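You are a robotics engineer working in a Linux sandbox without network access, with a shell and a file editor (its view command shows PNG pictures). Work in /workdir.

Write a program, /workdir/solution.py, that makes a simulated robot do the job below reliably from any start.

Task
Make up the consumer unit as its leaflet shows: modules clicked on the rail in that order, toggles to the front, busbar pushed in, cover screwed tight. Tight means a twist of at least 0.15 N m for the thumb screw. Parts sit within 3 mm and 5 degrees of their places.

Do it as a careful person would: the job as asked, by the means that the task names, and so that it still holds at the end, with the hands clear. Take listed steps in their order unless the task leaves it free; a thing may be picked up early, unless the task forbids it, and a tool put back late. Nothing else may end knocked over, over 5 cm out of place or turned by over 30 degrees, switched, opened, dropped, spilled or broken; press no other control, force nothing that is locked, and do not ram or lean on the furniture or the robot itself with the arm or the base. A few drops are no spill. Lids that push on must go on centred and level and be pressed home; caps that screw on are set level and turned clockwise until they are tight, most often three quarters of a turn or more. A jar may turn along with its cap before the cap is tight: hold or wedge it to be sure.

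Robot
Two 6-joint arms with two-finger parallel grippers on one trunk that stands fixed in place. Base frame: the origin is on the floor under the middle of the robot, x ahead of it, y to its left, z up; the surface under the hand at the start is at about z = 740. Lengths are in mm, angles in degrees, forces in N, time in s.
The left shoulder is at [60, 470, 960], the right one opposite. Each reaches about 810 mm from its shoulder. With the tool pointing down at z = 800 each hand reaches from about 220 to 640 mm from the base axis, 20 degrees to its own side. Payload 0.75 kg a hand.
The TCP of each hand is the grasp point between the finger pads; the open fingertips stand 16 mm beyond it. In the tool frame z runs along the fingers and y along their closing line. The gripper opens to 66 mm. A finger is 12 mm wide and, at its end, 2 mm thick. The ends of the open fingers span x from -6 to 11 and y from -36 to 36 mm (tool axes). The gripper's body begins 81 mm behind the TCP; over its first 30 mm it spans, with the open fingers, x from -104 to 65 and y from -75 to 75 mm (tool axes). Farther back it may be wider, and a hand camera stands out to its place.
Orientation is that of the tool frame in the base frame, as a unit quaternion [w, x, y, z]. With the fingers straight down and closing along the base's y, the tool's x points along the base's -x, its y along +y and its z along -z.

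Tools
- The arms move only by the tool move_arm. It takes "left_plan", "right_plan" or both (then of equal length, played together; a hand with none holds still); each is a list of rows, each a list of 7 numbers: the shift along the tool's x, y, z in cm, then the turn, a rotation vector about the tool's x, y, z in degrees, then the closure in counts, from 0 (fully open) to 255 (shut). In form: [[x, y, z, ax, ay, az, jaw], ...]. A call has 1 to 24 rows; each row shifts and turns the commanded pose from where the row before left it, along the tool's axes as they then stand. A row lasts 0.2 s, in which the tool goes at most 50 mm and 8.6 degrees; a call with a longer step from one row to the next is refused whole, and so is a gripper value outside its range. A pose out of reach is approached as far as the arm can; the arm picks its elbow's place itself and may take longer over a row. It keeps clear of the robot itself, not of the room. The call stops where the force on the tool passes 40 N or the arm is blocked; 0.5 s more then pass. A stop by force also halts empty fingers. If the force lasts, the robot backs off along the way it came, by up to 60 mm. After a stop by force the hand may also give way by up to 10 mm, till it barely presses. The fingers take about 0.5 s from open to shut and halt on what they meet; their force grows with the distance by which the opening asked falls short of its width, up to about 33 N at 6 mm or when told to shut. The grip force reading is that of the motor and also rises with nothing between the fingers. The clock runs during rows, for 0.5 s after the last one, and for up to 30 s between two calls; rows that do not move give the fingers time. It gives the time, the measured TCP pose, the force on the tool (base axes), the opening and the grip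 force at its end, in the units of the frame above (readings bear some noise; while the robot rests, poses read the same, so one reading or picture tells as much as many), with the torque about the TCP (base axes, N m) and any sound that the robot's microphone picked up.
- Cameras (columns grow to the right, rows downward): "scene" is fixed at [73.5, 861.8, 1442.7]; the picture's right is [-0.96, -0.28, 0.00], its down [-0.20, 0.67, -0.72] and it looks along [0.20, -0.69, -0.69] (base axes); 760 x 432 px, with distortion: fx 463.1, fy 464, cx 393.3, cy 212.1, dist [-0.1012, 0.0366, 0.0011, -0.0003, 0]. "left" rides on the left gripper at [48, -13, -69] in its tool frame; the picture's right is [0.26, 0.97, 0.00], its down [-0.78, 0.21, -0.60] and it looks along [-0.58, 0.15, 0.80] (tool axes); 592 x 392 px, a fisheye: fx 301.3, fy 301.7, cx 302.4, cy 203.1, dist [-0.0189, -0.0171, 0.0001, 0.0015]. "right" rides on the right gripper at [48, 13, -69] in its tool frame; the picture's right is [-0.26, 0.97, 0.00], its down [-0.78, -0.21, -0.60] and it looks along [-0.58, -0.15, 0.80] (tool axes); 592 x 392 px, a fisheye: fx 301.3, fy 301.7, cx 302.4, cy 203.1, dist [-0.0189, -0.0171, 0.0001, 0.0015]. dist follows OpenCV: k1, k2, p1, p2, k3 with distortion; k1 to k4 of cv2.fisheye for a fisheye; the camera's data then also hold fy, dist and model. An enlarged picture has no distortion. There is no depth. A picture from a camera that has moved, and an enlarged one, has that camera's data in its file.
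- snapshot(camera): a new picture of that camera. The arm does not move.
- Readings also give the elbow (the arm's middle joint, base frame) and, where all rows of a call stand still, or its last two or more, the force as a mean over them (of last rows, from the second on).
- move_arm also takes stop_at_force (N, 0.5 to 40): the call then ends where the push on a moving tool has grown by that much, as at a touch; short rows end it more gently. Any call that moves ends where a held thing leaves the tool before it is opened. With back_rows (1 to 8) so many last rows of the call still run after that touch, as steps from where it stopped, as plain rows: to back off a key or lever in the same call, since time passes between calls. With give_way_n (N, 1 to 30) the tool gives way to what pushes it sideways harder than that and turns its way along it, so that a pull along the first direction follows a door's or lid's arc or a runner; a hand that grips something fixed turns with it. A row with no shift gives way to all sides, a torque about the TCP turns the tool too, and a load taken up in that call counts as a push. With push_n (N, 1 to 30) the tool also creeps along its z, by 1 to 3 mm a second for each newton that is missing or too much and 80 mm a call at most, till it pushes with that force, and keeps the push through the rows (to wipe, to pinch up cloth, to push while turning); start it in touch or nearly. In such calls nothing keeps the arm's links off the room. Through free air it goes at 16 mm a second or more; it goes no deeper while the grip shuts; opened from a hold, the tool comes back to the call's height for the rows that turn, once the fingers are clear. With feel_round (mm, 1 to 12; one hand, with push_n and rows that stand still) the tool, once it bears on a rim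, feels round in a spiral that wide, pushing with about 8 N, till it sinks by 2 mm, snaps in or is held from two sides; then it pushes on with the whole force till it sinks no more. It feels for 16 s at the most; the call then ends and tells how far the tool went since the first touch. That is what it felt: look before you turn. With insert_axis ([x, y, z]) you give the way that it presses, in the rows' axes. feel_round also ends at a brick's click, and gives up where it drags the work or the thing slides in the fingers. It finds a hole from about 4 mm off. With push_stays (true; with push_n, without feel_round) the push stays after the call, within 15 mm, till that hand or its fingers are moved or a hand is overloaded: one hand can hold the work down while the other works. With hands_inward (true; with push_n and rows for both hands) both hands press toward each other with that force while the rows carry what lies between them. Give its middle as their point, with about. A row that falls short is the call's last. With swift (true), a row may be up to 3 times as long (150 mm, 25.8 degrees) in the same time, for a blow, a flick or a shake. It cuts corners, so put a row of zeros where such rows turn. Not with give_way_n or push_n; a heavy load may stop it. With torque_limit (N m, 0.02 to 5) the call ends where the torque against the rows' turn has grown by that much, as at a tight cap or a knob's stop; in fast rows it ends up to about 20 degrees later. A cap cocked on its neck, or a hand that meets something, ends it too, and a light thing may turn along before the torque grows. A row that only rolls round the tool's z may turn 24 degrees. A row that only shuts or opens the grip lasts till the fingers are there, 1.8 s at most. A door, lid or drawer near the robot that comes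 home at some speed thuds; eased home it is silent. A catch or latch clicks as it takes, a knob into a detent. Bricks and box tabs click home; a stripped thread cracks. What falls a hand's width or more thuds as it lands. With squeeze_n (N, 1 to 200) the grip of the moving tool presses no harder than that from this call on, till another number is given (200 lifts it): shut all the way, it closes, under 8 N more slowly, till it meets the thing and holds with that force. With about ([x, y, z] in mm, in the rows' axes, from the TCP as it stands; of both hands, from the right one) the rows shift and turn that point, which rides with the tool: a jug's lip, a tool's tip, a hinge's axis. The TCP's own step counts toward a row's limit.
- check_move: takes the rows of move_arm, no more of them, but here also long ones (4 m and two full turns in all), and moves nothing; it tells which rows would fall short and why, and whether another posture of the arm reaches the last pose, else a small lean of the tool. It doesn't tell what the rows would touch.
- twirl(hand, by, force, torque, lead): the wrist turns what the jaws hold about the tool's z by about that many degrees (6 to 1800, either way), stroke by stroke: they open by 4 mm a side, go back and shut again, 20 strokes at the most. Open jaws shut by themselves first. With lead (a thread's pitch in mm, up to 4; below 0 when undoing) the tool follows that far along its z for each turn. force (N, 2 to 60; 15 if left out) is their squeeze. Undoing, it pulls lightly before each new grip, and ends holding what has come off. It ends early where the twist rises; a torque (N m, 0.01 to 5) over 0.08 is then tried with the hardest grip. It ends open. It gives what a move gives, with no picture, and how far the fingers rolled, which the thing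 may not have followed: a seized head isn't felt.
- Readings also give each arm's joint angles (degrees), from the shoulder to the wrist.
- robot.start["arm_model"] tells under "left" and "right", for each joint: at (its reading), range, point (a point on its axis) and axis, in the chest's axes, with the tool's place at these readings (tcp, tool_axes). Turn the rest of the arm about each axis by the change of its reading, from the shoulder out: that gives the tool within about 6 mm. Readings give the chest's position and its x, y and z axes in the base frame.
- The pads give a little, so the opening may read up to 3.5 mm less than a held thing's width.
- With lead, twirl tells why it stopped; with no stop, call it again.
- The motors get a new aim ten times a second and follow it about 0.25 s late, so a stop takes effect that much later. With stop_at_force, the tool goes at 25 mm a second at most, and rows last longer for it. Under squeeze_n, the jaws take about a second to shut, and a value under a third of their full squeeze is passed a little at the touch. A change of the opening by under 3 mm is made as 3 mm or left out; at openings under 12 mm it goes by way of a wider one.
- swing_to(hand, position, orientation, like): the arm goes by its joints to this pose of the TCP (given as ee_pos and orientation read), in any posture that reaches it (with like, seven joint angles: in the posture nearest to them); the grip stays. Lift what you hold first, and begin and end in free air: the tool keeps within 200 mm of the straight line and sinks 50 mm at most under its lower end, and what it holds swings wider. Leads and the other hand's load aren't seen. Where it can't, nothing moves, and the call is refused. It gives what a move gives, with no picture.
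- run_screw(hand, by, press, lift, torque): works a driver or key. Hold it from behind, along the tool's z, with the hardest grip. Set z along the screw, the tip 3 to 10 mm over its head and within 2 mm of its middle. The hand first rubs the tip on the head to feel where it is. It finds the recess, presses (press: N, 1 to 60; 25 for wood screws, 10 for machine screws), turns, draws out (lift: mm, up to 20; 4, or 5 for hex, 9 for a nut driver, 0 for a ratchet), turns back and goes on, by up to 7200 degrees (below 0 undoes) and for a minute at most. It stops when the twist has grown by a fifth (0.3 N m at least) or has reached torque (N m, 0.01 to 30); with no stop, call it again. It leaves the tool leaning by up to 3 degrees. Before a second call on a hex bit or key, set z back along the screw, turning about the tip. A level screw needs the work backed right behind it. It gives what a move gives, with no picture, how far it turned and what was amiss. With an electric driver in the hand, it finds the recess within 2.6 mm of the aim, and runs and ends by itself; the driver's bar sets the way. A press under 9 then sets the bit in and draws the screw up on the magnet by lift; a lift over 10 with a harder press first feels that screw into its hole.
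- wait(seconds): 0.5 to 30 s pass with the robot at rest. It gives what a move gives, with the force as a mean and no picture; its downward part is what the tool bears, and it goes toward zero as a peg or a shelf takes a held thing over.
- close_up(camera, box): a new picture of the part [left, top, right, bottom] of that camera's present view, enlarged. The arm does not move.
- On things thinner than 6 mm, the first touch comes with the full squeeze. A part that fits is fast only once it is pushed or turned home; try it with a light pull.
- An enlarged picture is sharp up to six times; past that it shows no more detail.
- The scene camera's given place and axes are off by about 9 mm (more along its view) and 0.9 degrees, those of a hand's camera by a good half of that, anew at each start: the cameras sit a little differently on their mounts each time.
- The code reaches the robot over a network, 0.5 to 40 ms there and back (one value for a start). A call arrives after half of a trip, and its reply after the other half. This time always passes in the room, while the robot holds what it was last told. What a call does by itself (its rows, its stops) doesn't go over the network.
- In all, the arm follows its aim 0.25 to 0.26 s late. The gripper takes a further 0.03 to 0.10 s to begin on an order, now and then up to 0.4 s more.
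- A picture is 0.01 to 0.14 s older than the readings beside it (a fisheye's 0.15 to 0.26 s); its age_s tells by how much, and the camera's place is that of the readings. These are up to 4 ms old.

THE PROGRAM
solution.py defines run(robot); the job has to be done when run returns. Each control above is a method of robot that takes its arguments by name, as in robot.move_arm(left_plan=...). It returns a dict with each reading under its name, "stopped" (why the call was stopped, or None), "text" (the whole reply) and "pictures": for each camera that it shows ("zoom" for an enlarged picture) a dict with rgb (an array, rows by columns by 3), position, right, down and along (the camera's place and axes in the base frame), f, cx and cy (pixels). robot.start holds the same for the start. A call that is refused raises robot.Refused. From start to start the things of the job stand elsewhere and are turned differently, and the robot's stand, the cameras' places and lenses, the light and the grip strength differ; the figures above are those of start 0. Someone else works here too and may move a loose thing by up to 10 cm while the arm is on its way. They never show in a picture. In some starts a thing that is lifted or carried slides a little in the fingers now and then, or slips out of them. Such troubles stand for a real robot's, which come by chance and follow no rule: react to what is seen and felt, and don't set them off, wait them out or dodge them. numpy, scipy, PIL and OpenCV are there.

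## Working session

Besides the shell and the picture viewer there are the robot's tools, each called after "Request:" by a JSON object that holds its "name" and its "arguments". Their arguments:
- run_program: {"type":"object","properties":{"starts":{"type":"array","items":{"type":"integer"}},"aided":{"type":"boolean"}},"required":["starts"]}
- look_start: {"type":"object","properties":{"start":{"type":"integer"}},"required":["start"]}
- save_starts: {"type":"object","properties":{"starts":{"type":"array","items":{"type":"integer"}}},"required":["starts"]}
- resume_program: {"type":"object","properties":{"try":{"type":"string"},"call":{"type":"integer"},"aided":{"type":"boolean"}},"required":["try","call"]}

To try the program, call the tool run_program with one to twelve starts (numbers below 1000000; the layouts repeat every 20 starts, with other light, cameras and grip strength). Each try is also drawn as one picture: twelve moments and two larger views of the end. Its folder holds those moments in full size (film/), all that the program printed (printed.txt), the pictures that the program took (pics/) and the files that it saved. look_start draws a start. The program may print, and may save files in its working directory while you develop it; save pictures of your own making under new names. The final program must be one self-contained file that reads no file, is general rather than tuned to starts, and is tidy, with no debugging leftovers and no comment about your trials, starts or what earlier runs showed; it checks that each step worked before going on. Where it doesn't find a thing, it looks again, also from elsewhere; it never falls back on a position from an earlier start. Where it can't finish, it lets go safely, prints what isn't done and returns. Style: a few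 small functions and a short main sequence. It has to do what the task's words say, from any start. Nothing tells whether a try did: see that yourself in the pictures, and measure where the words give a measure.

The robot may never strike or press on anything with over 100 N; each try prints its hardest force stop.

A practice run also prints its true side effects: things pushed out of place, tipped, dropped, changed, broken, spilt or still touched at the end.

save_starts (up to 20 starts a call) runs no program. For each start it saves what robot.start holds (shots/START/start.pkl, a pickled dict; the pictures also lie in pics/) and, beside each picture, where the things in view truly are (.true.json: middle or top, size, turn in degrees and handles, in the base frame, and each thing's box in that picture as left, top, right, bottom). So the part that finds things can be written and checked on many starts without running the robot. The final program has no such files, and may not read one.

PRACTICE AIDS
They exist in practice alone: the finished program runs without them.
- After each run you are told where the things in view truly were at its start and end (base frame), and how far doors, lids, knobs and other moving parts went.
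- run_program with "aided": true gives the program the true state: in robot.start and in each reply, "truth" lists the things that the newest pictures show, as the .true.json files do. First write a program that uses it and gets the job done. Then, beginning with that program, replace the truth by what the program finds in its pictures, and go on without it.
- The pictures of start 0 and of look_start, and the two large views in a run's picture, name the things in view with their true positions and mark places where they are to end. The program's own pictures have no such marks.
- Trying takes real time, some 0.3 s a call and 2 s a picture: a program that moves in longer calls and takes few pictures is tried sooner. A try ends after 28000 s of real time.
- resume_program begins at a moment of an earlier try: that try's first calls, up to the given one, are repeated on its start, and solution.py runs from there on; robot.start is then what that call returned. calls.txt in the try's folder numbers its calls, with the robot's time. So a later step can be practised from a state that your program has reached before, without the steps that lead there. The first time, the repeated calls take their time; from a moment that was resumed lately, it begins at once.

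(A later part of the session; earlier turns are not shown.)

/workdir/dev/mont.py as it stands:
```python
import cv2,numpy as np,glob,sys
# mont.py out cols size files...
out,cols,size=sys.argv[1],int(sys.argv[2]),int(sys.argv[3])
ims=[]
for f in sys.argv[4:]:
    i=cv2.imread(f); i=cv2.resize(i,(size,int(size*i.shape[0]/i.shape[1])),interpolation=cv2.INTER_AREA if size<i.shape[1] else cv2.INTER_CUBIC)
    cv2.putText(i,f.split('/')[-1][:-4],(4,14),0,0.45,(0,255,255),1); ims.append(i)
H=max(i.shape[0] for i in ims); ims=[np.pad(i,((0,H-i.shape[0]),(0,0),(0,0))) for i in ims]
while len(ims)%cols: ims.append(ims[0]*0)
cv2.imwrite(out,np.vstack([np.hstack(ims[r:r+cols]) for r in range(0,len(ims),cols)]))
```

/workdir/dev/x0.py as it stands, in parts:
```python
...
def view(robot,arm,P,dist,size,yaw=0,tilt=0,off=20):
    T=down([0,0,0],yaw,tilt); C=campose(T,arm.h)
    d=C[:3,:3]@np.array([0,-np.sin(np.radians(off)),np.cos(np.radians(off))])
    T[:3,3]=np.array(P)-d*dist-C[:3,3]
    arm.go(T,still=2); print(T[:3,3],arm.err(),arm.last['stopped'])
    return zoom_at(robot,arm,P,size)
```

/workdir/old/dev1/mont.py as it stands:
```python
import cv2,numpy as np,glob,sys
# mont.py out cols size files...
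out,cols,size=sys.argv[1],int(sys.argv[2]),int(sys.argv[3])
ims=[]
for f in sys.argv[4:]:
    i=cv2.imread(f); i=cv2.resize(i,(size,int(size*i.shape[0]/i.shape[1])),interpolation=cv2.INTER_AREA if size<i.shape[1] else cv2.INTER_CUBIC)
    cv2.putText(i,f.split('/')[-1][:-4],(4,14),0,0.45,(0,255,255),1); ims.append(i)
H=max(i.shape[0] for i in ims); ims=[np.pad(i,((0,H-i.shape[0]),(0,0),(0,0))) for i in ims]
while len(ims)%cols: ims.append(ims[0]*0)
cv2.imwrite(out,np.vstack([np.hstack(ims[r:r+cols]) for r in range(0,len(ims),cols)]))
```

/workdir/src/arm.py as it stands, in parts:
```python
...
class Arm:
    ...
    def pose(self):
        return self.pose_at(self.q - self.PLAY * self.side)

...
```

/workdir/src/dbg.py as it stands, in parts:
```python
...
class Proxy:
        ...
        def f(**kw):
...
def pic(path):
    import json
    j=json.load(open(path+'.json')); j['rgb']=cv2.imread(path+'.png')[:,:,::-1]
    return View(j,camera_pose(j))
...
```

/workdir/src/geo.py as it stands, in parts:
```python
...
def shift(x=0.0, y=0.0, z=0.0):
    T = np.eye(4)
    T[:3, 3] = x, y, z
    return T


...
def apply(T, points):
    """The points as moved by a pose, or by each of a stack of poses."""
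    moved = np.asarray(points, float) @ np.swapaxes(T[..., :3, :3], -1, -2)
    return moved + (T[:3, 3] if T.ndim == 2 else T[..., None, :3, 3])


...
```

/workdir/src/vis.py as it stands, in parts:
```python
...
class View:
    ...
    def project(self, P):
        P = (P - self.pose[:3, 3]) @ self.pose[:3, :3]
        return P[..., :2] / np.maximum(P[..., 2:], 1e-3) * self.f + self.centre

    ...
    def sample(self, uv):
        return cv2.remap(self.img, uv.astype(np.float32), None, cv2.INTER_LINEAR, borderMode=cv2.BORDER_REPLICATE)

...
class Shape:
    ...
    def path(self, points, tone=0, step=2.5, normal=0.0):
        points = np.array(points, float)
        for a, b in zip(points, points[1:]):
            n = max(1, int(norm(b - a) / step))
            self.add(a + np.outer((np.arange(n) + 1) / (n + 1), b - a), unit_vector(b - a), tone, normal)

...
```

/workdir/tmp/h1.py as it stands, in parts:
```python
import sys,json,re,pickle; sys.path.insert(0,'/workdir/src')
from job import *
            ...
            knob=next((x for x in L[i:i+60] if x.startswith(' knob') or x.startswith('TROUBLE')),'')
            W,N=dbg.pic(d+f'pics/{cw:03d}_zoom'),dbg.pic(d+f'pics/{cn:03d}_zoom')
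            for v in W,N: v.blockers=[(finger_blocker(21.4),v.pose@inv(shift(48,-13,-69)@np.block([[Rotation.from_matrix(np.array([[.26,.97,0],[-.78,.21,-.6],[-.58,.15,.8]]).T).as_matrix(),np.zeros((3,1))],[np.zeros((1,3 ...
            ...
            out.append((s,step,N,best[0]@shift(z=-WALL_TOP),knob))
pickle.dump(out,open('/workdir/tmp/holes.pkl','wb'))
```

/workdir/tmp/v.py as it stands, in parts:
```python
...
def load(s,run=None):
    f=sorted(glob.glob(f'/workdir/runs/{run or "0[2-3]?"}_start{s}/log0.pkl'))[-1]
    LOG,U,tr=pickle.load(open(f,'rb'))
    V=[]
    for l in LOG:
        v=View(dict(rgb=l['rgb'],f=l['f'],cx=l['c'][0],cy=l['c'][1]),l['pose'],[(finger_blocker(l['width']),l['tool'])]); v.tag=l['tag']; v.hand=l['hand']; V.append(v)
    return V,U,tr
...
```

```bash
cd /workdir/tmp; python3 - <<'E'
s=open('h1.py').read()
s=s.replace("    step=0\n","    step=0\n    import glob; files=sorted(glob.glob(d+'pics/*_zoom.png'),key=lambda f:int(f.split('/')[-1].split('_')[0])); cu=[int(l.split()[0]) for l in open(d+'calls.txt') if 'close_up' in l]; print(len(files),len(cu)); F={c:f[:-4] for c,f in zip(cu,files)}\n")
s=s.replace("dbg.pic(d+f'pics/{cw:03d}_zoom'),dbg.pic(d+f'pics/{cn:03d}_zoom')","dbg.pic(F[cw]),dbg.pic(F[cn])")
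open('h1.py','w').write(s)
E
cd a; python3 ../h1.py
```

```text
181 181
20 12 126 556 557 0.76 [-1.85  0.11  1.06  2.64 -1.45  4.41]  knob [ 82.99 -73.66  58.65  -0.58  -0.7    0.07]
20 13 140 687 688 0.74 [-2.06  1.4  14.99  3.33  0.39  3.1 ] TROUBLE the unit part is not where it was 1270.4
20 13 149 772 773 0.67 [-16.04   2.11  -4.5   -1.22  -2.17   0.22] TROUBLE the unit part is not where it was 1433.8
20 13 155 820 821 0.62 [-21.73  -0.56 -17.11  -2.42  -0.24  -0.13] TROUBLE the unit part is not where it was 1521.7
153 153
24 12 127 519 520 0.82 [-9.22 11.72 -0.95 -1.53  2.88  5.54]  knob [ 83.42 -73.42  59.14  -0.21  -0.21   1.02]
24 13 135 571 572 0.78 [ 6.24 12.56  2.84 -2.28  1.71  6.17] TROUBLE the screw part is not where it was 1081.7
146 146
25 12 124 566 567 0.77 [-4.35 -5.06  0.18  0.34 -0.02 -0.  ]  knob [ 83.18 -72.3   58.48   0.06   0.06   0.4 ]
25 13 132 610 611 0.85 [-1.63 -6.74 -1.56 -0.6   0.82  0.32]  knob [-86.13 -72.96  58.25  -0.03  -0.81   0.28]
136 136
28 12 114 480 481 0.87 [-4.11 -1.57  5.34  0.15  0.83  0.6 ]  knob [ 85.06 -72.    57.72   0.24  -0.17   0.44]
28 13 122 523 524 0.89 [-1.95 -4.54  6.09  0.24  0.98  0.59]  knob [-85.05 -72.21  58.71  -0.23  -0.09   0.86]
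166 166
36 12 132 571 572 0.76 [-13.5    3.12  -7.37  -1.21   2.4    4.03]  knob [ 83.   -71.36  58.69  -0.28   0.01   0.51]
36 13 140 630 631 0.78 [-1.65  4.13 -5.07  0.16 -0.18  3.94] TROUBLE the screw part is not where it was 1198.5
36 13 150 700 701 0.64 [-6.65 12.    0.09  1.24  0.41  2.51]  knob [-82.9  -70.71  59.61  -0.69   0.46  -0.72]
163 163
39 12 115 418 419 0.87 [  5.72 -10.15  -0.25  -1.49   0.09  -2.25]  knob [ 83.87 -73.14  58.74   0.38   0.12   0.19]
39 13 123 463 464 0.93 [ 3.93 -6.49  5.51 -1.96 -1.76 -2.69] TROUBLE the screw part is not where it was 822.1
173 173
47 12 128 626 627 0.78 [  6.05  -0.07 -12.73  -1.97  -2.09   0.99]  knob [ 84.51 -71.03  58.33   0.09  -0.06   1.04]
47 13 136 672 673 0.75 [ 6.45  0.99 -9.75 -3.32  2.39  1.97] TROUBLE the screw part is not where it was 1286.1
47 13 144 728 729 0.74 [14.65 -6.3   1.4  -2.34 -0.72  3.64]  knob [-84.9  -70.96  58.51  -0.3   -0.24   0.36]
154 154
49 12 120 520 521 0.71 [16.98  8.29 -0.8   0.29 -1.52 -4.55]  knob [ 84.17 -72.52  58.82   0.04   0.25  -0.63]
49 13 128 571 572 0.89 [  2.55  -0.43 -11.8    1.64  -0.43  -4.17] TROUBLE the left arm was stopped: stopped in row 8 (left hand): the force on the tool passed its limit at 40 N (the readings are from after the stop); the commanded pose is now the measured one 1114.4
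49 13 132 588 589 0.89 [  2.47   0.37 -11.87   2.19  -0.32  -4.04]  knob [-85.25 -74.16  59.27  -0.03  -0.37  -0.5 ]
131 131
53 12 117 503 504 0.9 [ 2.71  1.88 -5.81  1.09  0.82 -0.26]  knob [ 86.96 -70.46  58.53  -0.11   0.21  -0.24]
53 13 125 559 560 0.88 [-0.9  -0.07 -5.2  -0.42  2.   -1.14]  knob [-83.59 -71.25  58.22  -0.01   0.66  -0.24]
```

```bash
cat > /workdir/tmp/h2.py <<'E'
import sys,json,re,pickle; sys.path.insert(0,'/workdir/src')
from job import *
import dbg
D=pickle.load(open('/workdir/tmp/holes.pkl','rb'))
ims=[]
def hole_shift(view,T,dbgim=None):
    grid=np.array(list(product(np.arange(-4,4.1,0.2),repeat=2))); a=np.radians(np.arange(0,360,10)); way=np.c_[np.cos(a),np.sin(a)]
    def shade(xy,z): return view.sample(view.project(apply(T,np.dstack([xy,0*xy[...,0]+z])))).mean(-1)
    def rim(c,r,z): return shade(c[:,None]+(r+0.25)*way,z)-shade(c[:,None]+(r-0.25)*way,z)
    top=WALL_TOP+COVER_TOP-POST_TOP
    c=grid[rim(grid,3.75,top).clip(-.1,0.25).sum(1).argmax()]
    eye=apply(inv(T),view.pose[:3,3]); slope=(eye[:2]-c)/eye[2]
    ring=(c+grid)[:,None]+2.6*way-c
    free=np.all([norm(ring+slope*z,axis=2)<3.3 for z in (0.3,top)],0)
    sc=((rim(c+grid,2.6,0).clip(-.15,0.15)-0.02)*free).sum(1)
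    return c,grid[sc.argmax()],sc.max(),slope
for s,step,N,U,knob in D:
    x=POST_X if step==12 else -POST_X
    T=U@shift(x,POST_Y,POST_TOP)
    c,h,sc,slope=hole_shift(N,T)
    g=np.stack(np.meshgrid(np.linspace(-8,8,240),np.linspace(8,-8,240)),-1)
    im=cv2.remap(N.rgb[:,:,::-1].copy(),N.project(apply(T,np.dstack([g,0*g[...,0]]))).astype(np.float32),None,cv2.INTER_CUBIC)
    px=lambda p:(int((p[0]+8)*15),int((8-p[1])*15))
    for k in range(0,360,20):
        e=np.array([np.cos(np.radians(k)),np.sin(np.radians(k))])
        cv2.circle(im,px(c+h+2.6*e),1,(0,255,0),-1); cv2.circle(im,px(c-slope*3.1+3.85*e),1,(255,0,255),-1)
    kk=np.array(knob.split('[')[1].split()[:2],float)-[x,POST_Y] if knob.startswith(' knob') else None
    print(s,step,'c',c,'hole',h,'%.2f'%sc,'knob',kk,'slope',slope)
    cv2.putText(im,f'{s}/{step}',(2,14),0,.5,(0,0,255)); ims.append(im)
while len(ims)%8: ims.append(ims[0]*0)
cv2.imwrite('/workdir/tmp/m.png',np.vstack([np.hstack(ims[i:i+8]) for i in range(0,len(ims),8)]))
E
cd /workdir/tmp/a; python3 ../h2.py
```

```text
20 12 c [-1.8  0.8] hole [ 2.2 -1.2] 0.86 knob [-2.01 -1.66] slope [-0.35 -0.17]
20 13 c [0.  0.8] hole [0.  0.2] 1.14 knob None slope [0.14 0.18]
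20 13 c [0.6 2.6] hole [-3.4  2.2] 0.58 knob None slope [0.22 0.27]
20 13 c [-4.  4.] hole [-3.8  4. ] 0.33 knob None slope [0.22 0.22]
24 12 c [ 0.2 -0.6] hole [-1.  0.] 2.35 knob [-1.58 -1.42] slope [-0.26 -0.22]
24 13 c [ 1.  -0.8] hole [-1.2  1. ] 2.21 knob None slope [-0.19 -0.26]
25 12 c [-0.8 -1.2] hole [-0.6  0.8] 2.21 knob [-1.82 -0.3 ] slope [-0.45 -0.32]
25 13 c [ 0.4 -1. ] hole [-1.2  0.4] 2.34 knob [-1.13 -0.96] slope [-0.19 -0.28]
28 12 c [ 0.6 -1. ] hole [-0.4  1. ] 1.76 knob [0.06 0.  ] slope [-0.16 -0.23]
28 13 c [ 0.2 -0.4] hole [-0.4  0.4] 3.40 knob [-0.05 -0.21] slope [-0.03 -0.31]
36 12 c [-1. -1.] hole [0.4 1. ] 2.01 knob [-2.    0.64] slope [-0.48 -0.24]
36 13 c [-0.4  1.2] hole [0. 0.] 3.66 knob None slope [-0.2  -0.16]
36 13 c [-0.4  0.4] hole [-0.6 -0.4] 1.35 knob [2.1  1.29] slope [0.22 0.16]
39 12 c [ 0.2 -1. ] hole [-0.6  0.4] 2.73 knob [-1.13 -1.14] slope [-0.19 -0.35]
39 13 c [ 1.  -0.4] hole [-1.4 -1. ] 2.08 knob None slope [ 0.04 -0.36]
47 12 c [-0.6  0.6] hole [0.2 0.2] 2.81 knob [-0.49  0.97] slope [-0.34 -0.27]
47 13 c [0.2 0.8] hole [0.2 0.6] 2.79 knob None slope [-0.24 -0.44]
47 13 c [-0.2  1.2] hole [-0.2  0. ] 2.07 knob [0.1  1.04] slope [-0.32  0.18]
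49 12 c [ 0.6 -0.4] hole [-3.6 -2.4] 0.01 knob [-0.83 -0.52] slope [-0.14 -0.49]
49 13 c [ 1.4 -0.4] hole [-1.2 -0.8] 2.21 knob None slope [ 0.03 -0.35]
49 13 c [ 1.  -0.6] hole [-1.4 -0.8] 2.21 knob [-0.25 -2.16] slope [ 0.   -0.33]
53 12 c [-0.4  1. ] hole [1.4 0.4] 2.67 knob [1.96 1.54] slope [-0.26 -0.26]
53 13 c [0.2 0.8] hole [0.6 0.4] 3.33 knob [1.41 0.75] slope [-0.06 -0.36]
```

View /workdir/tmp/m.png

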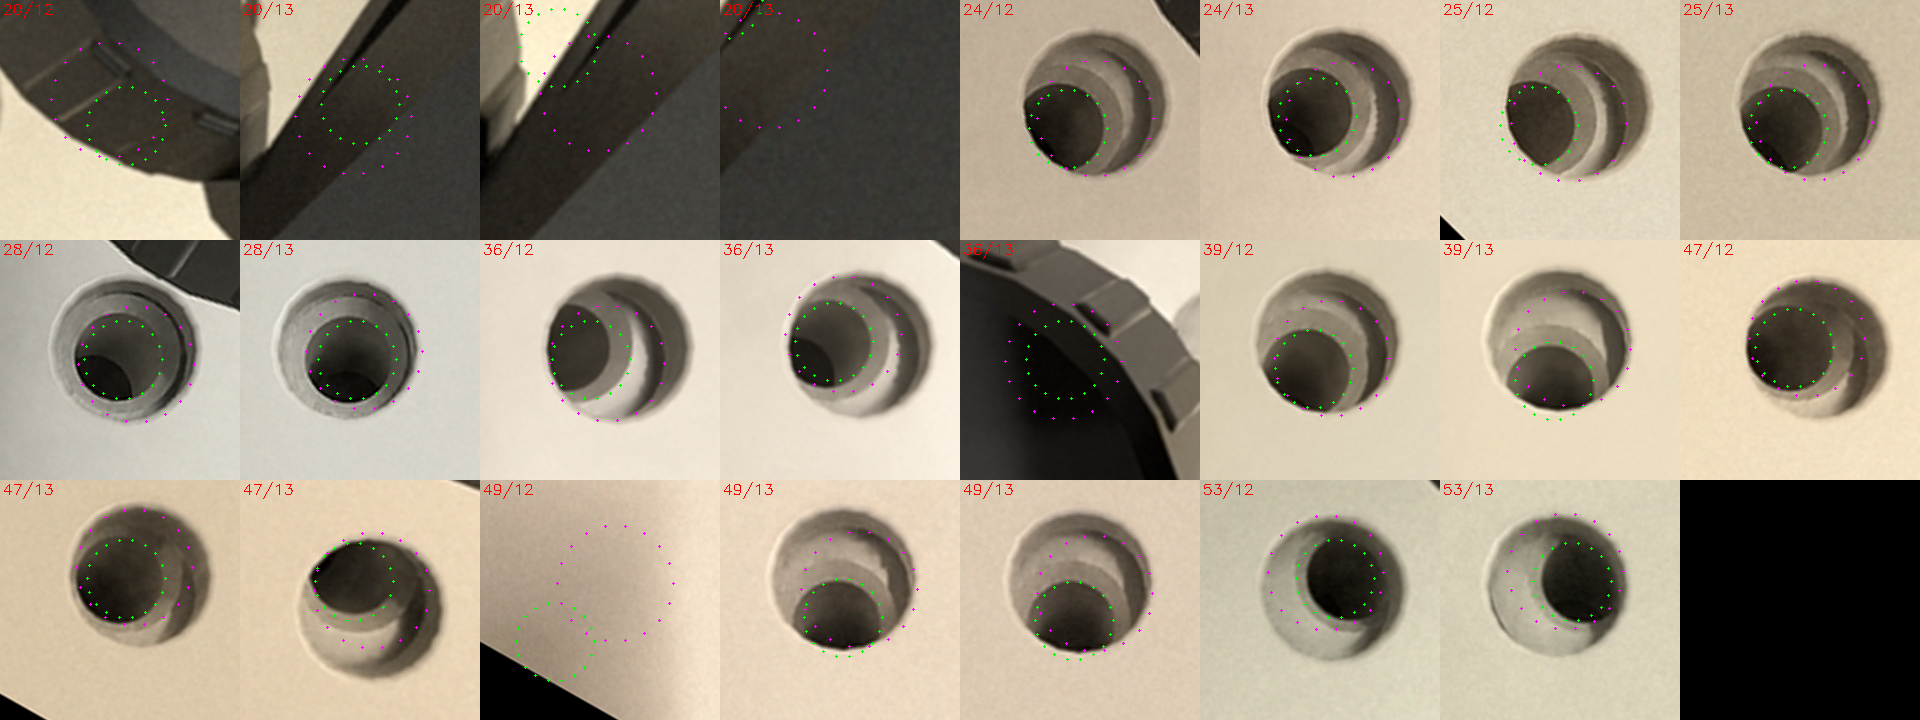

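```bash
cd /workdir/tmp; python3 - <<'E'
s=open('h2.py').read()
a=s.index('def hole_shift'); b=s.index('for s,step')
s=s[:a]+'''def hole_shift(view,T):
    grid=np.array(list(product(np.arange(-3.6,3.7,0.2),repeat=2))); a=np.radians(np.arange(0,360,10)); way=np.c_[np.cos(a),np.sin(a)]
    def circles(c,r,z): return apply(T,np.dstack([c[:,None]+r*way,np.full((len(c),36),z)]))
    def rim(c,r,z):
        o,i=(view.sample(view.project(circles(c,r+d,z))).mean(-1) for d in (0.25,-0.25)); return o-i
    top=WALL_TOP+COVER_TOP-POST_TOP
    R=max(np.arange(4.2,5,.1),key=lambda r:rim(grid,r,top).clip(-.1,0.15).sum(1).max())
    c=grid[rim(grid,4.6,top).clip(-.1,0.15).sum(1).argmax()]
    eye=apply(inv(T),view.pose[:3,3]); slope=(eye[:2]-c)/eye[2]
    free=norm(grid[:,None]+2.7*way+slope*(top+1),axis=2)<4.2
    sc=((rim(c+grid,2.7,-1).clip(-.1,0.3)-0.03)*free).sum(1)
    print('R %.1f'%R,end=' ')
    return c,grid[sc.argmax()],sc.max(),slope
'''+s[b:]
s=s.replace('px(c+h+2.6*e)','px(c+h+slope+2.7*e)').replace('3.85*e','4.7*e')
s=s.replace("'hole',h,","'hole',h,'sum',c+h,")
open('h2.py','w').write(s)
E
cd /workdir/tmp/a; python3 ../h2.py
```

```text
R 4.7 20 12 c [-0.2  1. ] hole [-3.   2.8] sum [-3.2  3.8] 1.02 knob [-2.01 -1.66] slope [-0.36 -0.18]
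R 4.5 20 13 c [ 0.  -0.6] hole [-1.8  0. ] sum [-1.8 -0.6] 1.90 knob None slope [0.14 0.19]
R 4.3 20 13 c [-2.6  0.6] hole [0.6 0.4] sum [-2.  1.] 1.90 knob None slope [0.24 0.28]
R 4.9 20 13 c [-3.4  3.6] hole [-3.4 -2.6] sum [-6.8  1. ] -0.01 knob None slope [0.22 0.23]
R 4.5 24 12 c [0.  0.2] hole [-0.8 -0.4] sum [-0.8 -0.2] 5.79 knob [-1.58 -1.42] slope [-0.26 -0.23]
R 4.7 24 13 c [0.4 0.2] hole [-0.6  0.6] sum [-0.2  0.8] 8.20 knob None slope [-0.19 -0.27]
R 4.7 25 12 c [ 0.  -0.4] hole [-1.4  0.4] sum [-1.4  0. ] 4.86 knob [-1.82 -0.3 ] slope [-0.46 -0.32]
R 4.5 25 13 c [ 0.  -0.2] hole [-0.8  0. ] sum [-0.8 -0.2] 6.40 knob [-1.13 -0.96] slope [-0.18 -0.28]
R 4.6 28 12 c [-0.2 -0.2] hole [0.2 0.6] sum [0.  0.4] 6.84 knob [0.06 0.  ] slope [-0.16 -0.23]
R 4.4 28 13 c [-1.  -0.2] hole [0.2 0.6] sum [-0.8  0.4] 8.54 knob [-0.05 -0.21] slope [-0.02 -0.31]
R 4.9 36 12 c [-0.4 -0.4] hole [-1.   1.4] sum [-1.4  1. ] 5.13 knob [-2.    0.64] slope [-0.48 -0.25]
R 4.7 36 13 c [0.6 0.4] hole [-1.   0.8] sum [-0.4  1.2] 6.47 knob None slope [-0.21 -0.15]
R 4.2 36 13 c [-1.   0.4] hole [-1.6  0.6] sum [-2.6  1. ] 3.01 knob [2.1  1.29] slope [0.23 0.16]
R 4.4 39 12 c [-0.2 -0.2] hole [-0.2  0. ] sum [-0.4 -0.2] 7.13 knob [-1.13 -1.14] slope [-0.19 -0.36]
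R 4.5 39 13 c [0. 0.] hole [-0.6 -1.2] sum [-0.6 -1.2] 5.16 knob None slope [ 0.05 -0.37]
R 4.6 47 12 c [ 0.2 -0.2] hole [-0.4  1.4] sum [-0.2  1.2] 5.93 knob [-0.49  0.97] slope [-0.35 -0.27]
R 4.8 47 13 c [0.6 0.2] hole [-0.4  1.6] sum [0.2 1.8] 7.78 knob None slope [-0.25 -0.43]
R 4.6 47 13 c [-0.4  0. ] hole [0.2 1.4] sum [-0.2  1.4] 4.14 knob [0.1  1.04] slope [-0.32  0.19]
R 4.8 49 12 c [-2.  -3.6] hole [-3.6 -3.6] sum [-5.6 -7.2] -0.05 knob [-0.83 -0.52] slope [-0.12 -0.46]
R 4.4 49 13 c [0.2 0. ] hole [-0.4 -0.8] sum [-0.2 -0.8] 5.67 knob None slope [ 0.04 -0.36]
R 4.4 49 13 c [ 0.  -0.2] hole [-0.6 -0.8] sum [-0.6 -1. ] 6.07 knob [-0.25 -2.16] slope [ 0.01 -0.34]
R 4.9 53 12 c [ 0.  -0.2] hole [1.8 1.8] sum [1.8 1.6] 8.90 knob [1.96 1.54] slope [-0.26 -0.25]
R 4.6 53 13 c [-0.4 -0.2] hole [1.6 1.8] sum [1.2 1.6] 8.91 knob [1.41 0.75] slope [-0.05 -0.35]
```

View /workdir/tmp/m.png

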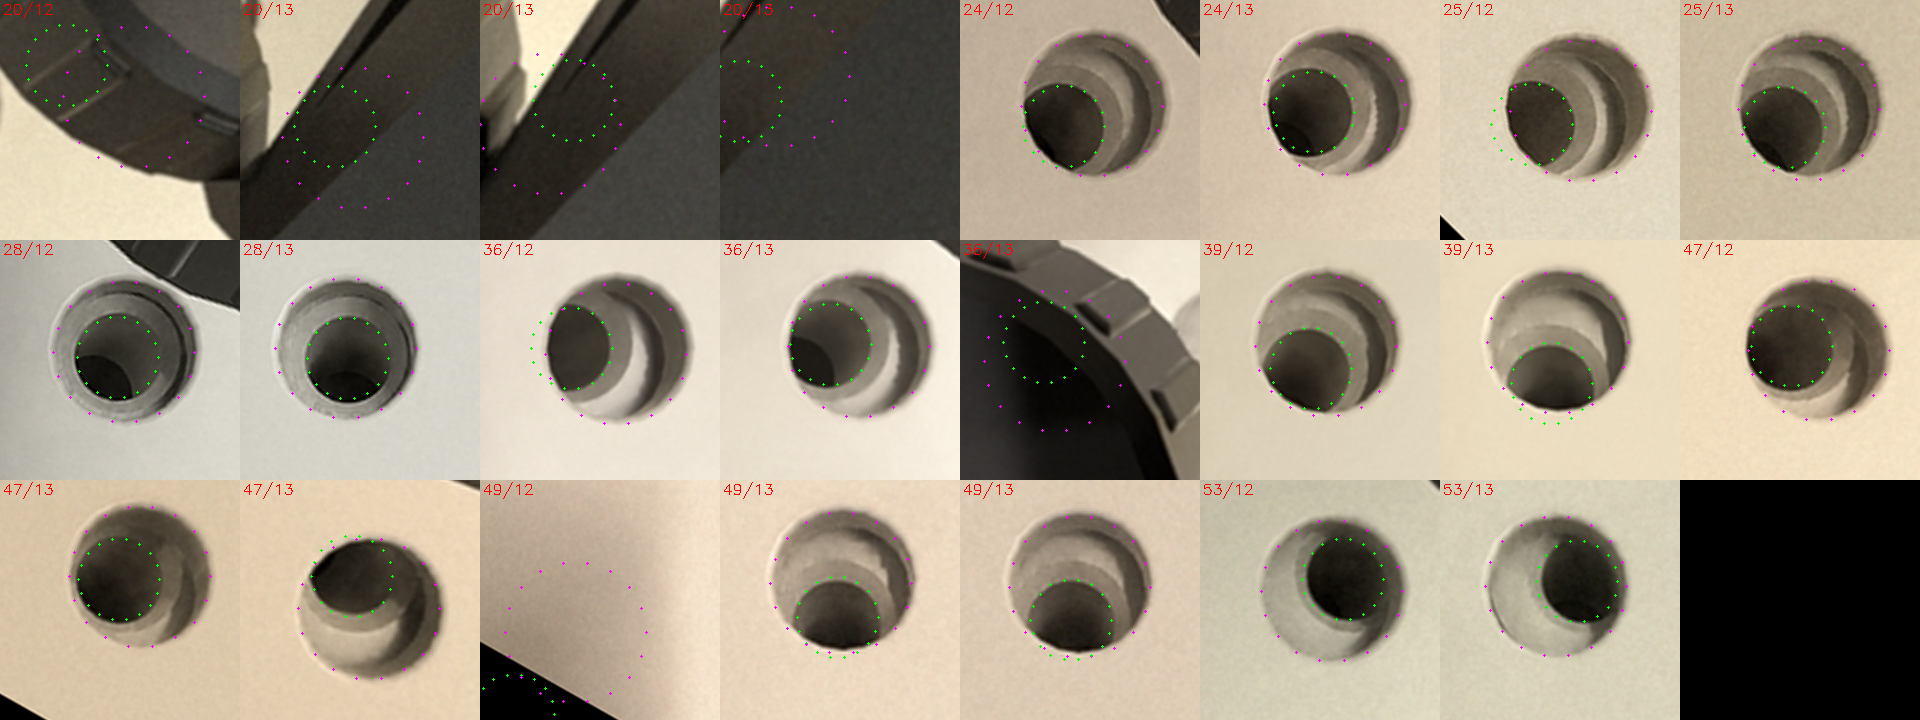

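```bash
cd /workdir/runs; awk '/STEP 13 /,/STEP 14 /' 038_start20/dev.log | cut -c1-190; python3 ../dev/mont.py /workdir/tmp/m.png 4 400 038_start20/ov/{140,141,144,149,150,155,156}*  038_start36/ov/151*
```

```text
STEP 13 start the left screw
TAKE screw left [464.73  20.92 758.31 -31.13  90.24 146.53] tool z [ 0.22 -0.14 -0.97] (13.5, 26, 9, False) t 1213.0
  refind screw 0.83 [-1.05 -1.26 -0.24  0.26 -0.79 -1.15] 136
  settled [ 1.9   0.48  1.48 -0.23 -0.18 -0.05]
  held screw 0.64 [ 0.13 -0.08 -1.73  0.29  6.36 -1.53] w 10.8 137
  grip vs plan [ 0.59 -0.95 -0.1  -1.53  0.29 -6.39]
 put down [-87.3   99.67  12.2  -45.89 -77.42 -31.31] 13.398704361068802
 bear 3 [0 0 0] [-0.15 -0.71  1.12  0.01 -0.02  0.07] [-2.1, 0.3, 14.5] snap 1240.5
TAKE screw left [ 435.2   247.39  758.31  -55.51   73.16 -164.8 ] tool z [-0.36 -0.61 -0.71] (22.6, 36, 3.0, np.True_) t 1244.7
  refind screw 0.84 [-6.23  3.55  0.69 -0.14  0.01 -0.73] 138
  settled [ 0.86 -0.9  -0.01 -0.05  0.03  0.21]
  held screw 0.83 [-0.96  0.14 -0.76 -0.69 -0.54  0.43] w 21.4 139
  grip vs plan [-1.23  0.09 -0.01 -0.18  0.51  0.79]
  held screw 0.77 [ 0.06 -0.02  0.11 -0.28  0.17  0.38] w 21.4 140
  refind unit 0.57 [-11.97  21.4   -1.02   0.12  -0.2    0.62] 141
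 off [21.59 16.08 41.13  0.04  0.17 -0.72]
  held screw 0.79 [ 0.05 -0.01  0.12 -0.18  0.22  0.23] w 21.4 142
  refind unit 0.46 [10.06  0.75 -0.85 -0.04 -0.03 -1.44] 143
TROUBLE the unit part is not where it was 1270.4
 put down [327.33  19.7   12.2   77.65 -45.51  59.25] 0.26100095076362373
 bear 3 [0 0 0] [ 1.19  1.5   2.36  0.19 -0.38 -0.1 ] [-3.5, 8.7, 8.4] snap 1283.6
found unit 0.8 0.89 [303.92 163.27 746.81   0.     0.   -91.19]
found screw 0.8 0.84 [ 331.03 -158.54  748.81    0.      0.    149.97]
TAKE screw left [ 331.03 -158.54  748.81    0.      0.    134.97] tool z [ 0.35 -0.35 -0.87] (22.6, 36, 2.0, np.True_) t 1312.9
  refind screw 0.57 [-3.51  0.55 -1.39 -5.05  4.54 -0.42] 144
  settled [ 0.68 -0.68 -0.13 -0.04 -0.24  0.06]
TROUBLE the left arm was stopped: stopped in row 3 (left hand): the held thing left the tool; the commanded pose is now the measured one 1339.3
found unit 0.8 0.89 [304.24 163.23 746.81   0.     0.   -90.68]
found screw 0.72 0.77 [ 353.56 -165.96  758.2   -45.42  -81.73  119.49]
TAKE screw right [ 353.56 -165.96  758.2   -45.42  -81.73  -60.51] tool z [ 0.5   0.02 -0.87] (22.6, 36, 4.0, np.True_) t 1374.7
  refind screw 0.78 [-0.33  0.17  2.87  0.01 -0.01  0.8 ] 145
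  settled [ 0.22 -0.82 -0.67  0.1  -0.04 -0.33]
  held screw 0.93 [ 0.04 -0.12 -0.73  0.28 -0.43  0.57] w 21.6 146
  grip vs plan [-1.42 -0.15 -0.98  0.63  0.46  0.04]
 put down [240.    21.67  12.2   90.     0.02  90.03] 13.646790742836476
 bear 3 [0 0 0] [ 0.34 -1.36  2.3   0.15 -0.31 -0.01] [-7.8, -14.3, 13.1]  1403.3
TAKE screw left [351.24 -78.7  758.31  93.02 -50.65 123.53] tool z [ 0.71 -0.01 -0.71] (22.6, 36, 3.0, np.True_) t 1407.5
  refind screw 0.78 [-1.6   3.02  3.01  0.01  0.09 -0.99] 147
  settled [ 0.47 -1.18 -0.16 -0.01 -0.02  0.01]
  held screw 0.77 [-2.7   0.26 -2.68 -0.41 -1.96 -0.91] w 21.4 148
  grip vs plan [-2.81  0.17 -0.05 -0.93  1.81 -0.35]
  held screw 0.79 [ 0.13  0.28  0.81 -0.26  1.11 -0.33] w 21.4 149
  refind unit 0.66 [-12.34  16.84   1.36   0.06   0.06  -0.09] 150
 off [20.56 13.97 37.38 -1.1   0.94 -0.18]
  held screw 0.79 [ 0.05  0.13  0.12 -0.22  0.16 -0.19] w 21.4 151
  refind unit 0.46 [12.07  0.51 -1.18 -0.05 -0.05 -0.72] 152
TROUBLE the unit part is not where it was 1433.8
 put down [260.    21.67  12.2   90.     0.02  90.03] 0.29806942223649385
TROUBLE a place is out of the left arm's reach 1444.8
 put down [152.67  19.7   12.2   77.63  45.54 120.8 ] 0.3320775749408356
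 bear 3 [0 0 0] [ 0.65  0.61  2.08  0.11  0.03 -0.06] [-1.9, -3.1, 10.9] snap 1456.1
found unit 0.8 0.90 [304.83 163.53 746.81   0.    -0.   -91.49]
found screw 0.8 0.80 [354.13  11.61 758.31  53.57 -72.52  43.08]
TAKE screw left [354.13  11.61 758.31  53.57 -72.52  43.08] tool z [ 0.61  0.35 -0.71] (22.6, 36, 3.0, np.True_) t 1484.1
  refind screw 0.77 [-1.47 -4.24  2.99 -0.08  0.18 -2.51] 153
  settled [ 0.16 -0.03 -0.61  0.13  0.09 -0.08]
  held screw 0.82 [-0.13  0.5  -0.05 -0.75 -0.51 -1.13] w 21.4 154
  grip vs plan [-0.48  0.13 -0.16 -1.33  0.53 -0.27]
  held screw 0.82 [-0.02  0.06  5.61  0.98  2.59 -1.12] w 21.1 155
  refind unit 0.57 [-46.54  19.27   1.59   0.07   0.11   0.87] 156
 off [17.58 42.92 36.3  -2.64  1.5   0.49]
  held screw 0.83 [-0.02 -0.05  0.05  0.19  0.03  0.1 ] w 21.1 157
  refind unit 0.31 [18.35  6.8  -2.01 -0.1  -0.11 -0.91] 158
TROUBLE the unit part is not where it was 1521.7
 put down [374.67   7.    12.2   -1.19 -89.99  -1.52] 0.2000939493345837
TROUBLE a place is out of the left arm's reach 1533.2
 put down [ 47.33  44.3   12.2  -78.24 -44.48 -60.77] 0.33820990889733765
 bear 3 [0 0 0] [-1.38  6.14  7.21  0.72 -0.69  0.35] [2.8, 6.8, 16.8] snap 1546.4
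TROUBLE the left arm was stopped: stopped in row 3 (left hand): the force on the tool passed its limit at 40 N (the readings are from after the stop); the commanded pose is now the measured 
FAILED start the left screw
```

View /workdir/tmp/m.png

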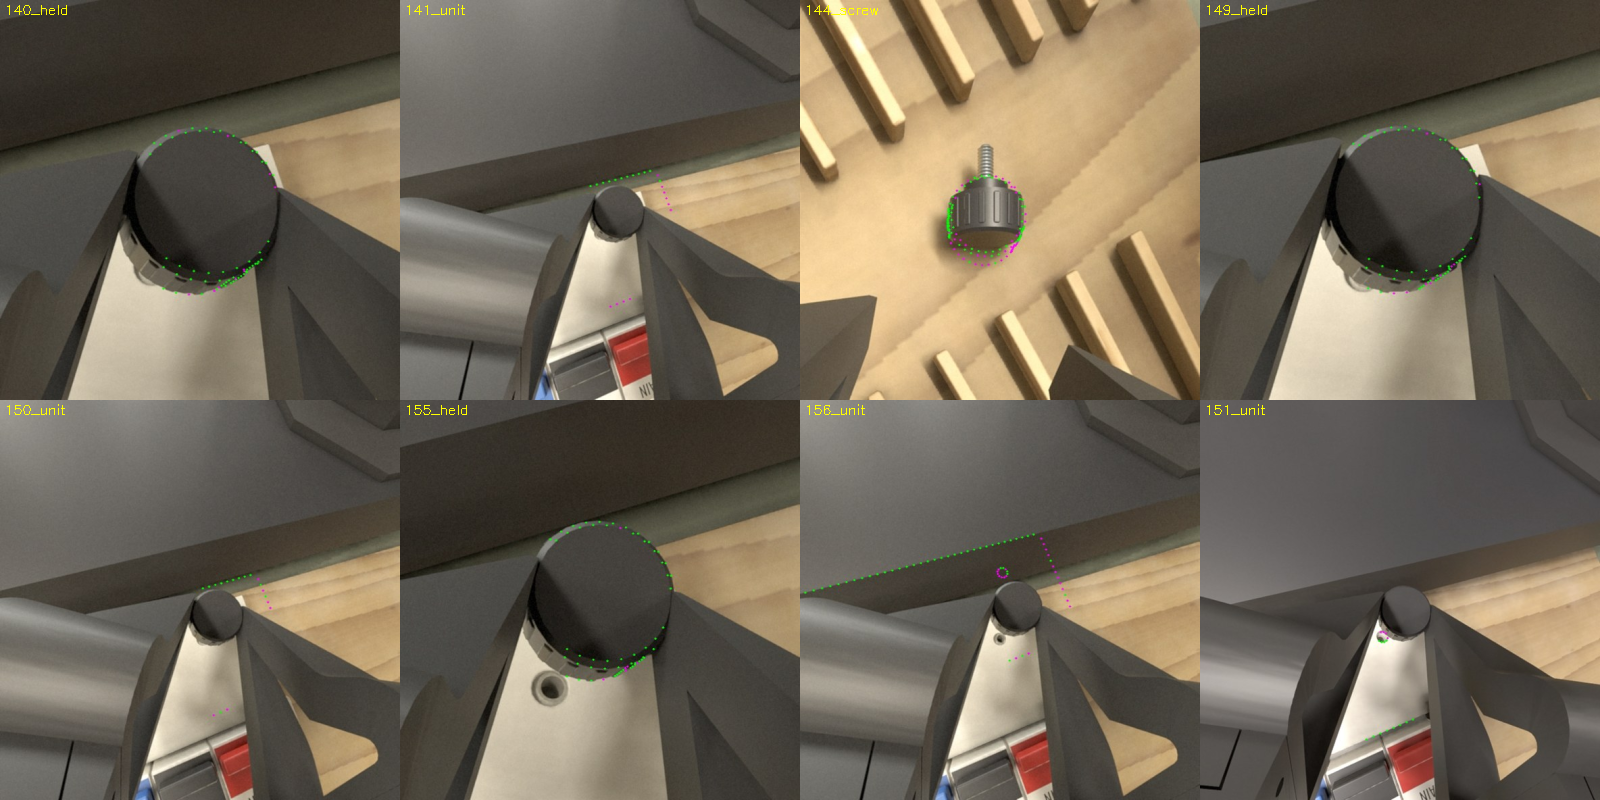

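```bash
cd /workdir/runs; grep -vE "^ (bear|press|off)|settled|grip vs" 038_start32/dev.log | cut -c1-170 | head -150
```

```text
spot 240 0.93 [339.96 255.16 745.59   1.36  -0.23 -93.5 ] 1
cal left [ 30.  31.  68.   3. 107. -50.] score 0.93 [-0.76 -4.36 -0.98  1.    0.21 -0.13] 2
cal left [ 59. -12. 122. -22.  72. -32.] score 0.91 [ 2.07 -4.69  1.78  1.91 -0.38 -0.37] 3
cal left [ 17.   5. 106.  16.  82. -13.] score 0.91 [ 1.27  1.49 -0.56  0.03  0.04 -0.2 ] 4
cal left [19. 16. 86. 20. 92. 77.] score 0.90 [0.26 2.31 0.4  0.08 0.01 0.11] 5
cal left [ 27. -21. 141.  21.  37. 105.] score 0.93 [ 0.34 -0.16 -0.66 -0.38 -0.26  0.18] 6
offsets [-0.   -0.28  0.08  2.   -0.61  2.57] flange [ 1.35 -0.12  0.34 -0.15  0.06 -0.01] worst 1.1 unit [338.25 238.72 748.79   0.     0.   -90.98]
STEP 0 find the parts
cal right [ 62.  13.  93.  28.  29. 109.] score 0.58 [ -2.5  -10.   -12.25  -0.79  -1.63   5.56] 11
cal right [66. 40. 53. 13. 54. 95.] score 0.72 [  9.3   -5.24 -11.94  -2.38  -2.97   3.94] 12
cal right [42. 43. 49. 50. 79. 30.] score 0.41 [ -2.39 -42.94   4.41  -0.7    0.76   3.61] 13
cal right [63. 15. 96. 27. 36.  9.] score 0.80 [ -4.01   1.34 -15.68  -2.72  -2.95   5.17] 14
cal right [ 47.  33.  63.  27.  70. -72.] score 0.91 [ 2.57  1.56 -3.04 -1.64 -0.02 -0.68] 15
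offsets [-0.72 -2.07  2.03  2.67 -1.69  2.96] flange [ 1.75  0.93 -0.08 -0.02 -0.19  0.01] worst 3.6 unit [338.71 239.35 748.8    0.     0.   -90.87]
spot 240 0.90 [340.25 239.01 748.53  -0.3    0.09 -90.96] 16
cal right [ 65.  37.  63.  16.  45. 107.] score 0.88 [ 0.68  2.8   5.09 -0.04 -0.23  0.09] 17
cal right [65. 14. 92. 22. 38. 45.] score 0.90 [-0.35 -1.22 -3.35 -0.25  0.48  0.27] 18
cal right [42. 18. 82. 44. 69. 16.] score 0.89 [-0.97  2.44  3.37  0.25  0.05  0.05] 19
cal right [ 54.  15. 106.  67.  34.   3.] score 0.88 [ 1.68  0.09 -1.27 -0.11  0.26 -0.26] 20
cal right [ 57.  33.  58.  14.  73. -29.] score 0.90 [ 0.04  0.76  0.81 -0.21 -0.09 -0.1 ] 21
offsets [-0.    0.45 -0.83  3.09 -1.38  2.18] flange [ 0.47  0.43  0.02  0.01 -0.19  0.01] worst 1.7 unit [334.67 254.87 745.2    0.     0.   -89.5 ]
board [(np.float64(0.54), array([ 1.83, 35.66, -0.71])), (np.float64(0.44), array([-90.75,  37.87,  -0.78])), (np.float64(0.43), array([-36.35,  36.62,  -0.73])), (np.flo
found unit 0.8 0.95 [337.71 240.08 745.2    0.     0.   -91.13]
found cover 0.8 0.89 [352.98 524.76 745.2    0.     0.   -91.1 ]
found green 0.8 0.81 [443.96   4.83 745.2    0.     0.   -89.79]
found blank 0.8 0.87 [445.4  -94.94 745.2    0.    -0.   -89.45]
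found busbar 0.8 0.94 [483.73 267.46 745.2    0.    -0.   -91.05]
found blue 0.72 0.79 [444.2  -45.82 745.2   -0.    -0.   -90.02]
found green 0.72 0.79 [309.74 -46.32 745.2   -0.    -0.   -89.99]
found blue 0.72 0.78 [310.84 -95.8  745.2    0.    -0.   -90.09]
found red 0.72 0.73 [443.59  65.08 745.2    0.    -0.   -89.9 ]
found yellow 0.72 0.73 [ 445.08 -140.14  745.2    -0.     -0.    -89.42]
found black 0.8 0.84 [303.75  -0.76 745.2    0.     0.   -90.99]
found yellow 0.8 0.80 [304.76  59.62 745.2    0.     0.   -91.17]
found screw 0.8 0.89 [480.9  163.12 747.2    0.     0.   -37.89]
found screw 0.8 0.86 [484.38 106.55 747.2   -0.    -0.   -23.36]
CHECKPOINT 1 call 62
STEP 1 click the red module on
TAKE red left [443.59  65.08 745.2    0.    -0.   -89.9 ] tool z [ 0.  0. -1.] (44.8, 62, 0, True) t 116.4
  refind red 0.33 [ 1.6  -4.26  0.23 -2.62 -4.82 -0.46] 1
TROUBLE the red part is not where it was 154.4
found unit 0.8 0.93 [338.18 239.82 745.2   -0.     0.   -91.02]
found cover 0.8 0.91 [353.18 525.1  745.2    0.    -0.   -91.16]
found blue 0.8 0.85 [310.13 -97.34 745.2   -0.    -0.   -89.59]
found blank 0.8 0.88 [444.74 -96.43 745.2   -0.    -0.   -89.92]
found busbar 0.8 0.94 [484.27 267.03 745.2   -0.    -0.   -91.25]
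found screw 0.8 0.86 [ 482.39  162.27  747.2     0.     -0.   -179.11]
found red 0.72 0.78 [440.7   46.69 745.2   -0.    -0.   -91.18]
found green 0.72 0.78 [309.24 -47.32 745.2    0.     0.   -89.4 ]
found screw 0.72 0.74 [481.51 108.19 747.2    0.    -0.   -21.69]
found yellow 0.72 0.74 [ 444.81 -141.21  745.2    -0.     -0.    -89.99]
found black 0.72 0.73 [308.85  11.85 745.2    0.    -0.   -89.7 ]
found yellow 0.8 0.88 [ 437.52 -159.43  745.2    -0.     -0.    -90.51]
found blue 0.8 0.84 [437.73 -62.73 745.2   -0.     0.   -91.91]
found green 0.8 0.82 [438.77 -13.14 745.2    0.     0.   -91.38]
TAKE red left [440.7   46.69 745.2   -0.    -0.   -91.18] tool z [ 0. -0. -1.] (44.8, 62, 0, True) t 187.4
  refind red 0.78 [-1.15  1.66  3.58 -0.22  0.28  0.17] 2
  held red 0.76 [ 1.3  -0.02 -1.43  0.35  0.27 -0.45] w 44.4 3
  held red 0.79 [ 0.06 -0.02 -0.14  0.09  0.05 -0.06] w 44.4 4
  refind unit 0.91 [-0.09 -0.99  3.46 -0.01  0.19  0.03] 5
  held red 0.77 [-0.11 -0.18  0.06  0.15 -0.07  0.18] w 44.4 6
  refind unit 0.87 [ 0.88 -0.19  0.58  0.05 -0.2  -0.03] 7
  held red 0.78 [ 0.01 -0.01  0.01  0.02  0.01 -0.04] w 44.4 8
  refind unit 0.86 [-0.15 -0.19  0.37 -0.   -0.02 -0.01] 9
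CHECKPOINT 2 call 111
STEP 2 click the black module on
TAKE black left [308.85  11.85 745.2    0.    -0.   -89.7 ] tool z [ 0.  0. -1.] (44.8, 62, 0, True) t 255.6
  refind black 0.48 [ 0.28 -3.32  0.43  6.91 -4.89 -3.25] 10
TROUBLE the black part is not where it was 259.0
found unit 0.8 0.89 [338.02 239.62 745.2    0.    -0.   -91.14]
found cover 0.8 0.87 [353.5  524.5  745.2    0.     0.   -91.09]
found black 0.8 0.84 [307.92  12.56 745.2    0.    -0.   -89.52]
found blue 0.8 0.82 [308.66 -97.55 745.2   -0.    -0.   -89.53]
found green 0.8 0.81 [308.41 -47.35 745.2   -0.    -0.   -89.71]
found blank 0.8 0.89 [444.11 -96.42 745.2   -0.    -0.   -89.76]
found busbar 0.8 0.92 [484.06 266.96 745.2   -0.    -0.   -91.2 ]
found yellow 0.72 0.78 [ 444.31 -141.13  745.2    -0.     -0.    -89.62]
found blue 0.72 0.76 [443.62 -46.21 745.2   -0.    -0.   -90.12]
found green 0.72 0.73 [442.85   3.66 745.2   -0.    -0.   -89.68]
found screw 0.72 0.73 [481.48 108.17 747.2    0.     0.   -20.98]
found yellow 0.8 0.84 [303.22  59.71 745.2   -0.     0.   -91.26]
found screw 0.8 0.85 [481.77 162.29 747.2    0.    -0.   179.02]
TAKE black left [307.92  12.56 745.2    0.    -0.   -89.52] tool z [ 0.  0. -1.] (44.8, 62, 0, True) t 290.8
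  refind black 0.42 [ 0.07 -4.3  -0.07  2.09 -4.3  -1.36] 11
TROUBLE the black part is not where it was 321.8
found unit 0.8 0.86 [337.7  239.8  745.2   -0.    -0.   -90.84]
found cover 0.8 0.91 [353.14 525.14 745.2    0.     0.   -91.18]
found black 0.8 0.84 [308.64  12.86 745.2   -0.    -0.   -89.79]
found blank 0.8 0.85 [ 446.09 -141.62  745.2    -0.     -0.    -89.75]
found busbar 0.8 0.91 [483.99 266.85 745.2   -0.    -0.   -91.12]
found green 0.72 0.79 [309.23 -47.1  745.2    0.    -0.   -89.72]
found blue 0.72 0.79 [310.65 -97.06 745.2   -0.    -0.   -89.56]
found screw 0.72 0.76 [481.89 107.08 747.2   -0.    -0.   167.95]
found screw 0.72 0.75 [ 482.19  161.79  747.2     0.     -0.   -179.93]
found blue 0.72 0.74 [444.21 -46.49 745.2   -0.    -0.   -89.83]
found green 0.72 0.73 [444.     3.46 745.2   -0.    -0.   -90.15]
found yellow 0.72 0.79 [303.99  58.85 745.2   -0.     0.   -91.37]
found yellow 0.72 0.76 [437.96 -63.74 745.2   -0.    -0.    89.19]
TAKE black left [308.64  12.86 745.2   -0.    -0.   -89.79] tool z [ 0. -0. -1.] (44.8, 62, 0, True) t 352.4
  refind black 0.47 [-0.71 -3.94 -0.07  6.42 -3.93 -1.22] 12
TROUBLE the black part is not where it was 386.0
found cover 0.8 0.88 [353.15 524.7  745.2    0.     0.   -91.1 ]
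found black 0.8 0.83 [308.87  13.01 745.2    0.    -0.   -89.74]
found green 0.8 0.81 [309.49 -47.29 745.2   -0.    -0.   -89.84]
found blank 0.8 0.83 [ 445.81 -141.3   745.2    -0.     -0.    -89.97]
found busbar 0.8 0.82 [485.64 284.99 746.11   0.13  -7.65 -91.11]
found unit 0.72 0.80 [337.54 239.73 745.2   -0.     0.   -90.85]
found blue 0.72 0.80 [310.54 -97.08 745.2   -0.    -0.   -89.53]
found blue 0.72 0.76 [445.36 -46.23 745.2   -0.    -0.   -90.13]
found screw 0.72 0.74 [483.06 161.55 747.2    0.    -0.   167.25]
found green 0.72 0.73 [443.64   4.04 745.2    0.    -0.   -89.77]
found yellow 0.72 0.81 [308.39  73.4  745.2   -0.    -0.   -89.69]
found screw 0.8 0.88 [ 481.62  107.45  747.2    -0.      0.   -177.47]
found yellow 0.72 0.73 [438.05 -63.95 745.2   -0.     0.    88.72]
TAKE black right [308.87  13.01 745.2    0.    -0.   -89.74] tool z [ 0.  0. -1.] (44.8, 62, 0, True) t 417.8
  refind black 0.78 [-2.68  1.56 -0.6  -0.16  0.2   0.17] 13
  held black 0.81 [ 1.04 -0.05  0.4   0.01  0.09  0.01] w 44.4 14
 put down [260.    7.    0.7   0.   -0.  -90. ] 11.967050735013315
TAKE black left [ 375.72   -7.35  745.2    -0.      0.   -179.12] tool z [-0. -0. -1.] (44.8, 62, 0.0, False) t 478.3
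  refind black 0.37 [-5.26 -3.03  2.45 -0.04 -0.35 -0.95] 15
TROUBLE the black part is not where it was 493.2
found unit 0.8 0.89 [338.   238.79 745.2   -0.    -0.   -90.98]
found cover 0.8 0.91 [353.08 523.7  745.2    0.     0.   -91.17]
found black 0.8 0.83 [ 376.51   -8.14  745.2    -0.     -0.   -178.89]
found green 0.8 0.86 [308.57 -47.74 745.2   -0.    -0.   -89.52]
found blue 0.8 0.82 [444.01 -46.7  745.2   -0.    -0.   -89.65]
found busbar 0.8 0.93 [483.43 266.67 745.2    0.     0.   -90.99]
found yellow 0.72 0.79 [ 445.83 -142.37  745.2    -0.     -0.    -89.81]
found blank 0.72 0.79 [444.7  -97.44 745.2   -0.    -0.   -89.66]
found yellow 0.72 0.77 [307.72  72.65 745.2   -0.    -0.   -89.86]
found screw 0.72 0.77 [482.15 107.43 747.2   -0.    -0.   -42.12]
found blue 0.72 0.76 [310.85 -97.73 745.2   -0.    -0.   -89.5 ]
found screw 0.72 0.74 [482.74 161.63 747.2    0.     0.   168.56]
found green 0.8 0.82 [439.23 -14.45 745.2   -0.    -0.   -90.74]
TAKE black right [ 376.51   -8.14  745.2    -0.     -0.   -178.89] tool z [ 0. -0. -1.] (44.8, 62, 0.0, False) t 526.5
  refind black 0.83 [-4.63 -0.12 -1.1  -0.39 -0.16 -0.15] 16
  held black 0.80 [ 1.78 -0.4  -1.53  0.04  0.29  0.12] w 44.4 17
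 put down [ 240.  -123.     0.7    0.    -0.   -90. ] 12.108832656422969
TAKE black left [ 245.77   12.67  745.2    -0.      0.   -180.  ] tool z [-0. -0. -1.] (44.8, 62, 0, True) t 581.7
  refind black 0.72 [ -1.17 -11.71   3.59   0.01   0.62  -1.42] 18
  held black 0.74 [-0.36  0.04 -2.58  0.42 -0.08 -0.35] w 44.4 19
  held black 0.77 [ 0.02  0.1   0.21 -0.16 -0.25  0.2 ] w 44.4 20
  refind unit 0.90 [ 0.3   0.31  3.64 -0.01  0.15 -0.18] 21
  held black 0.78 [ 0.02  0.02 -0.   -0.01  0.02  0.05] w 44.4 22
  refind unit 0.85 [ 0.72 -0.4   0.93 -0.01 -0.18  0.15] 23
  held black 0.77 [-0.05 -0.03 -0.05  0.01 -0.05 -0.01] w 44.4 24
  refind unit 0.85 [-0.07 -0.09 -0.4   0.09 -0.1   0.06] 25
CHECKPOINT 3 call 265
STEP 3 click the blue module on
TAKE blue right [444.01 -46.7  745.2   -0.    -0.   -89.65] tool z [ 0. -0. -1.] (44.8, 62, 0, True) t 628.8
```

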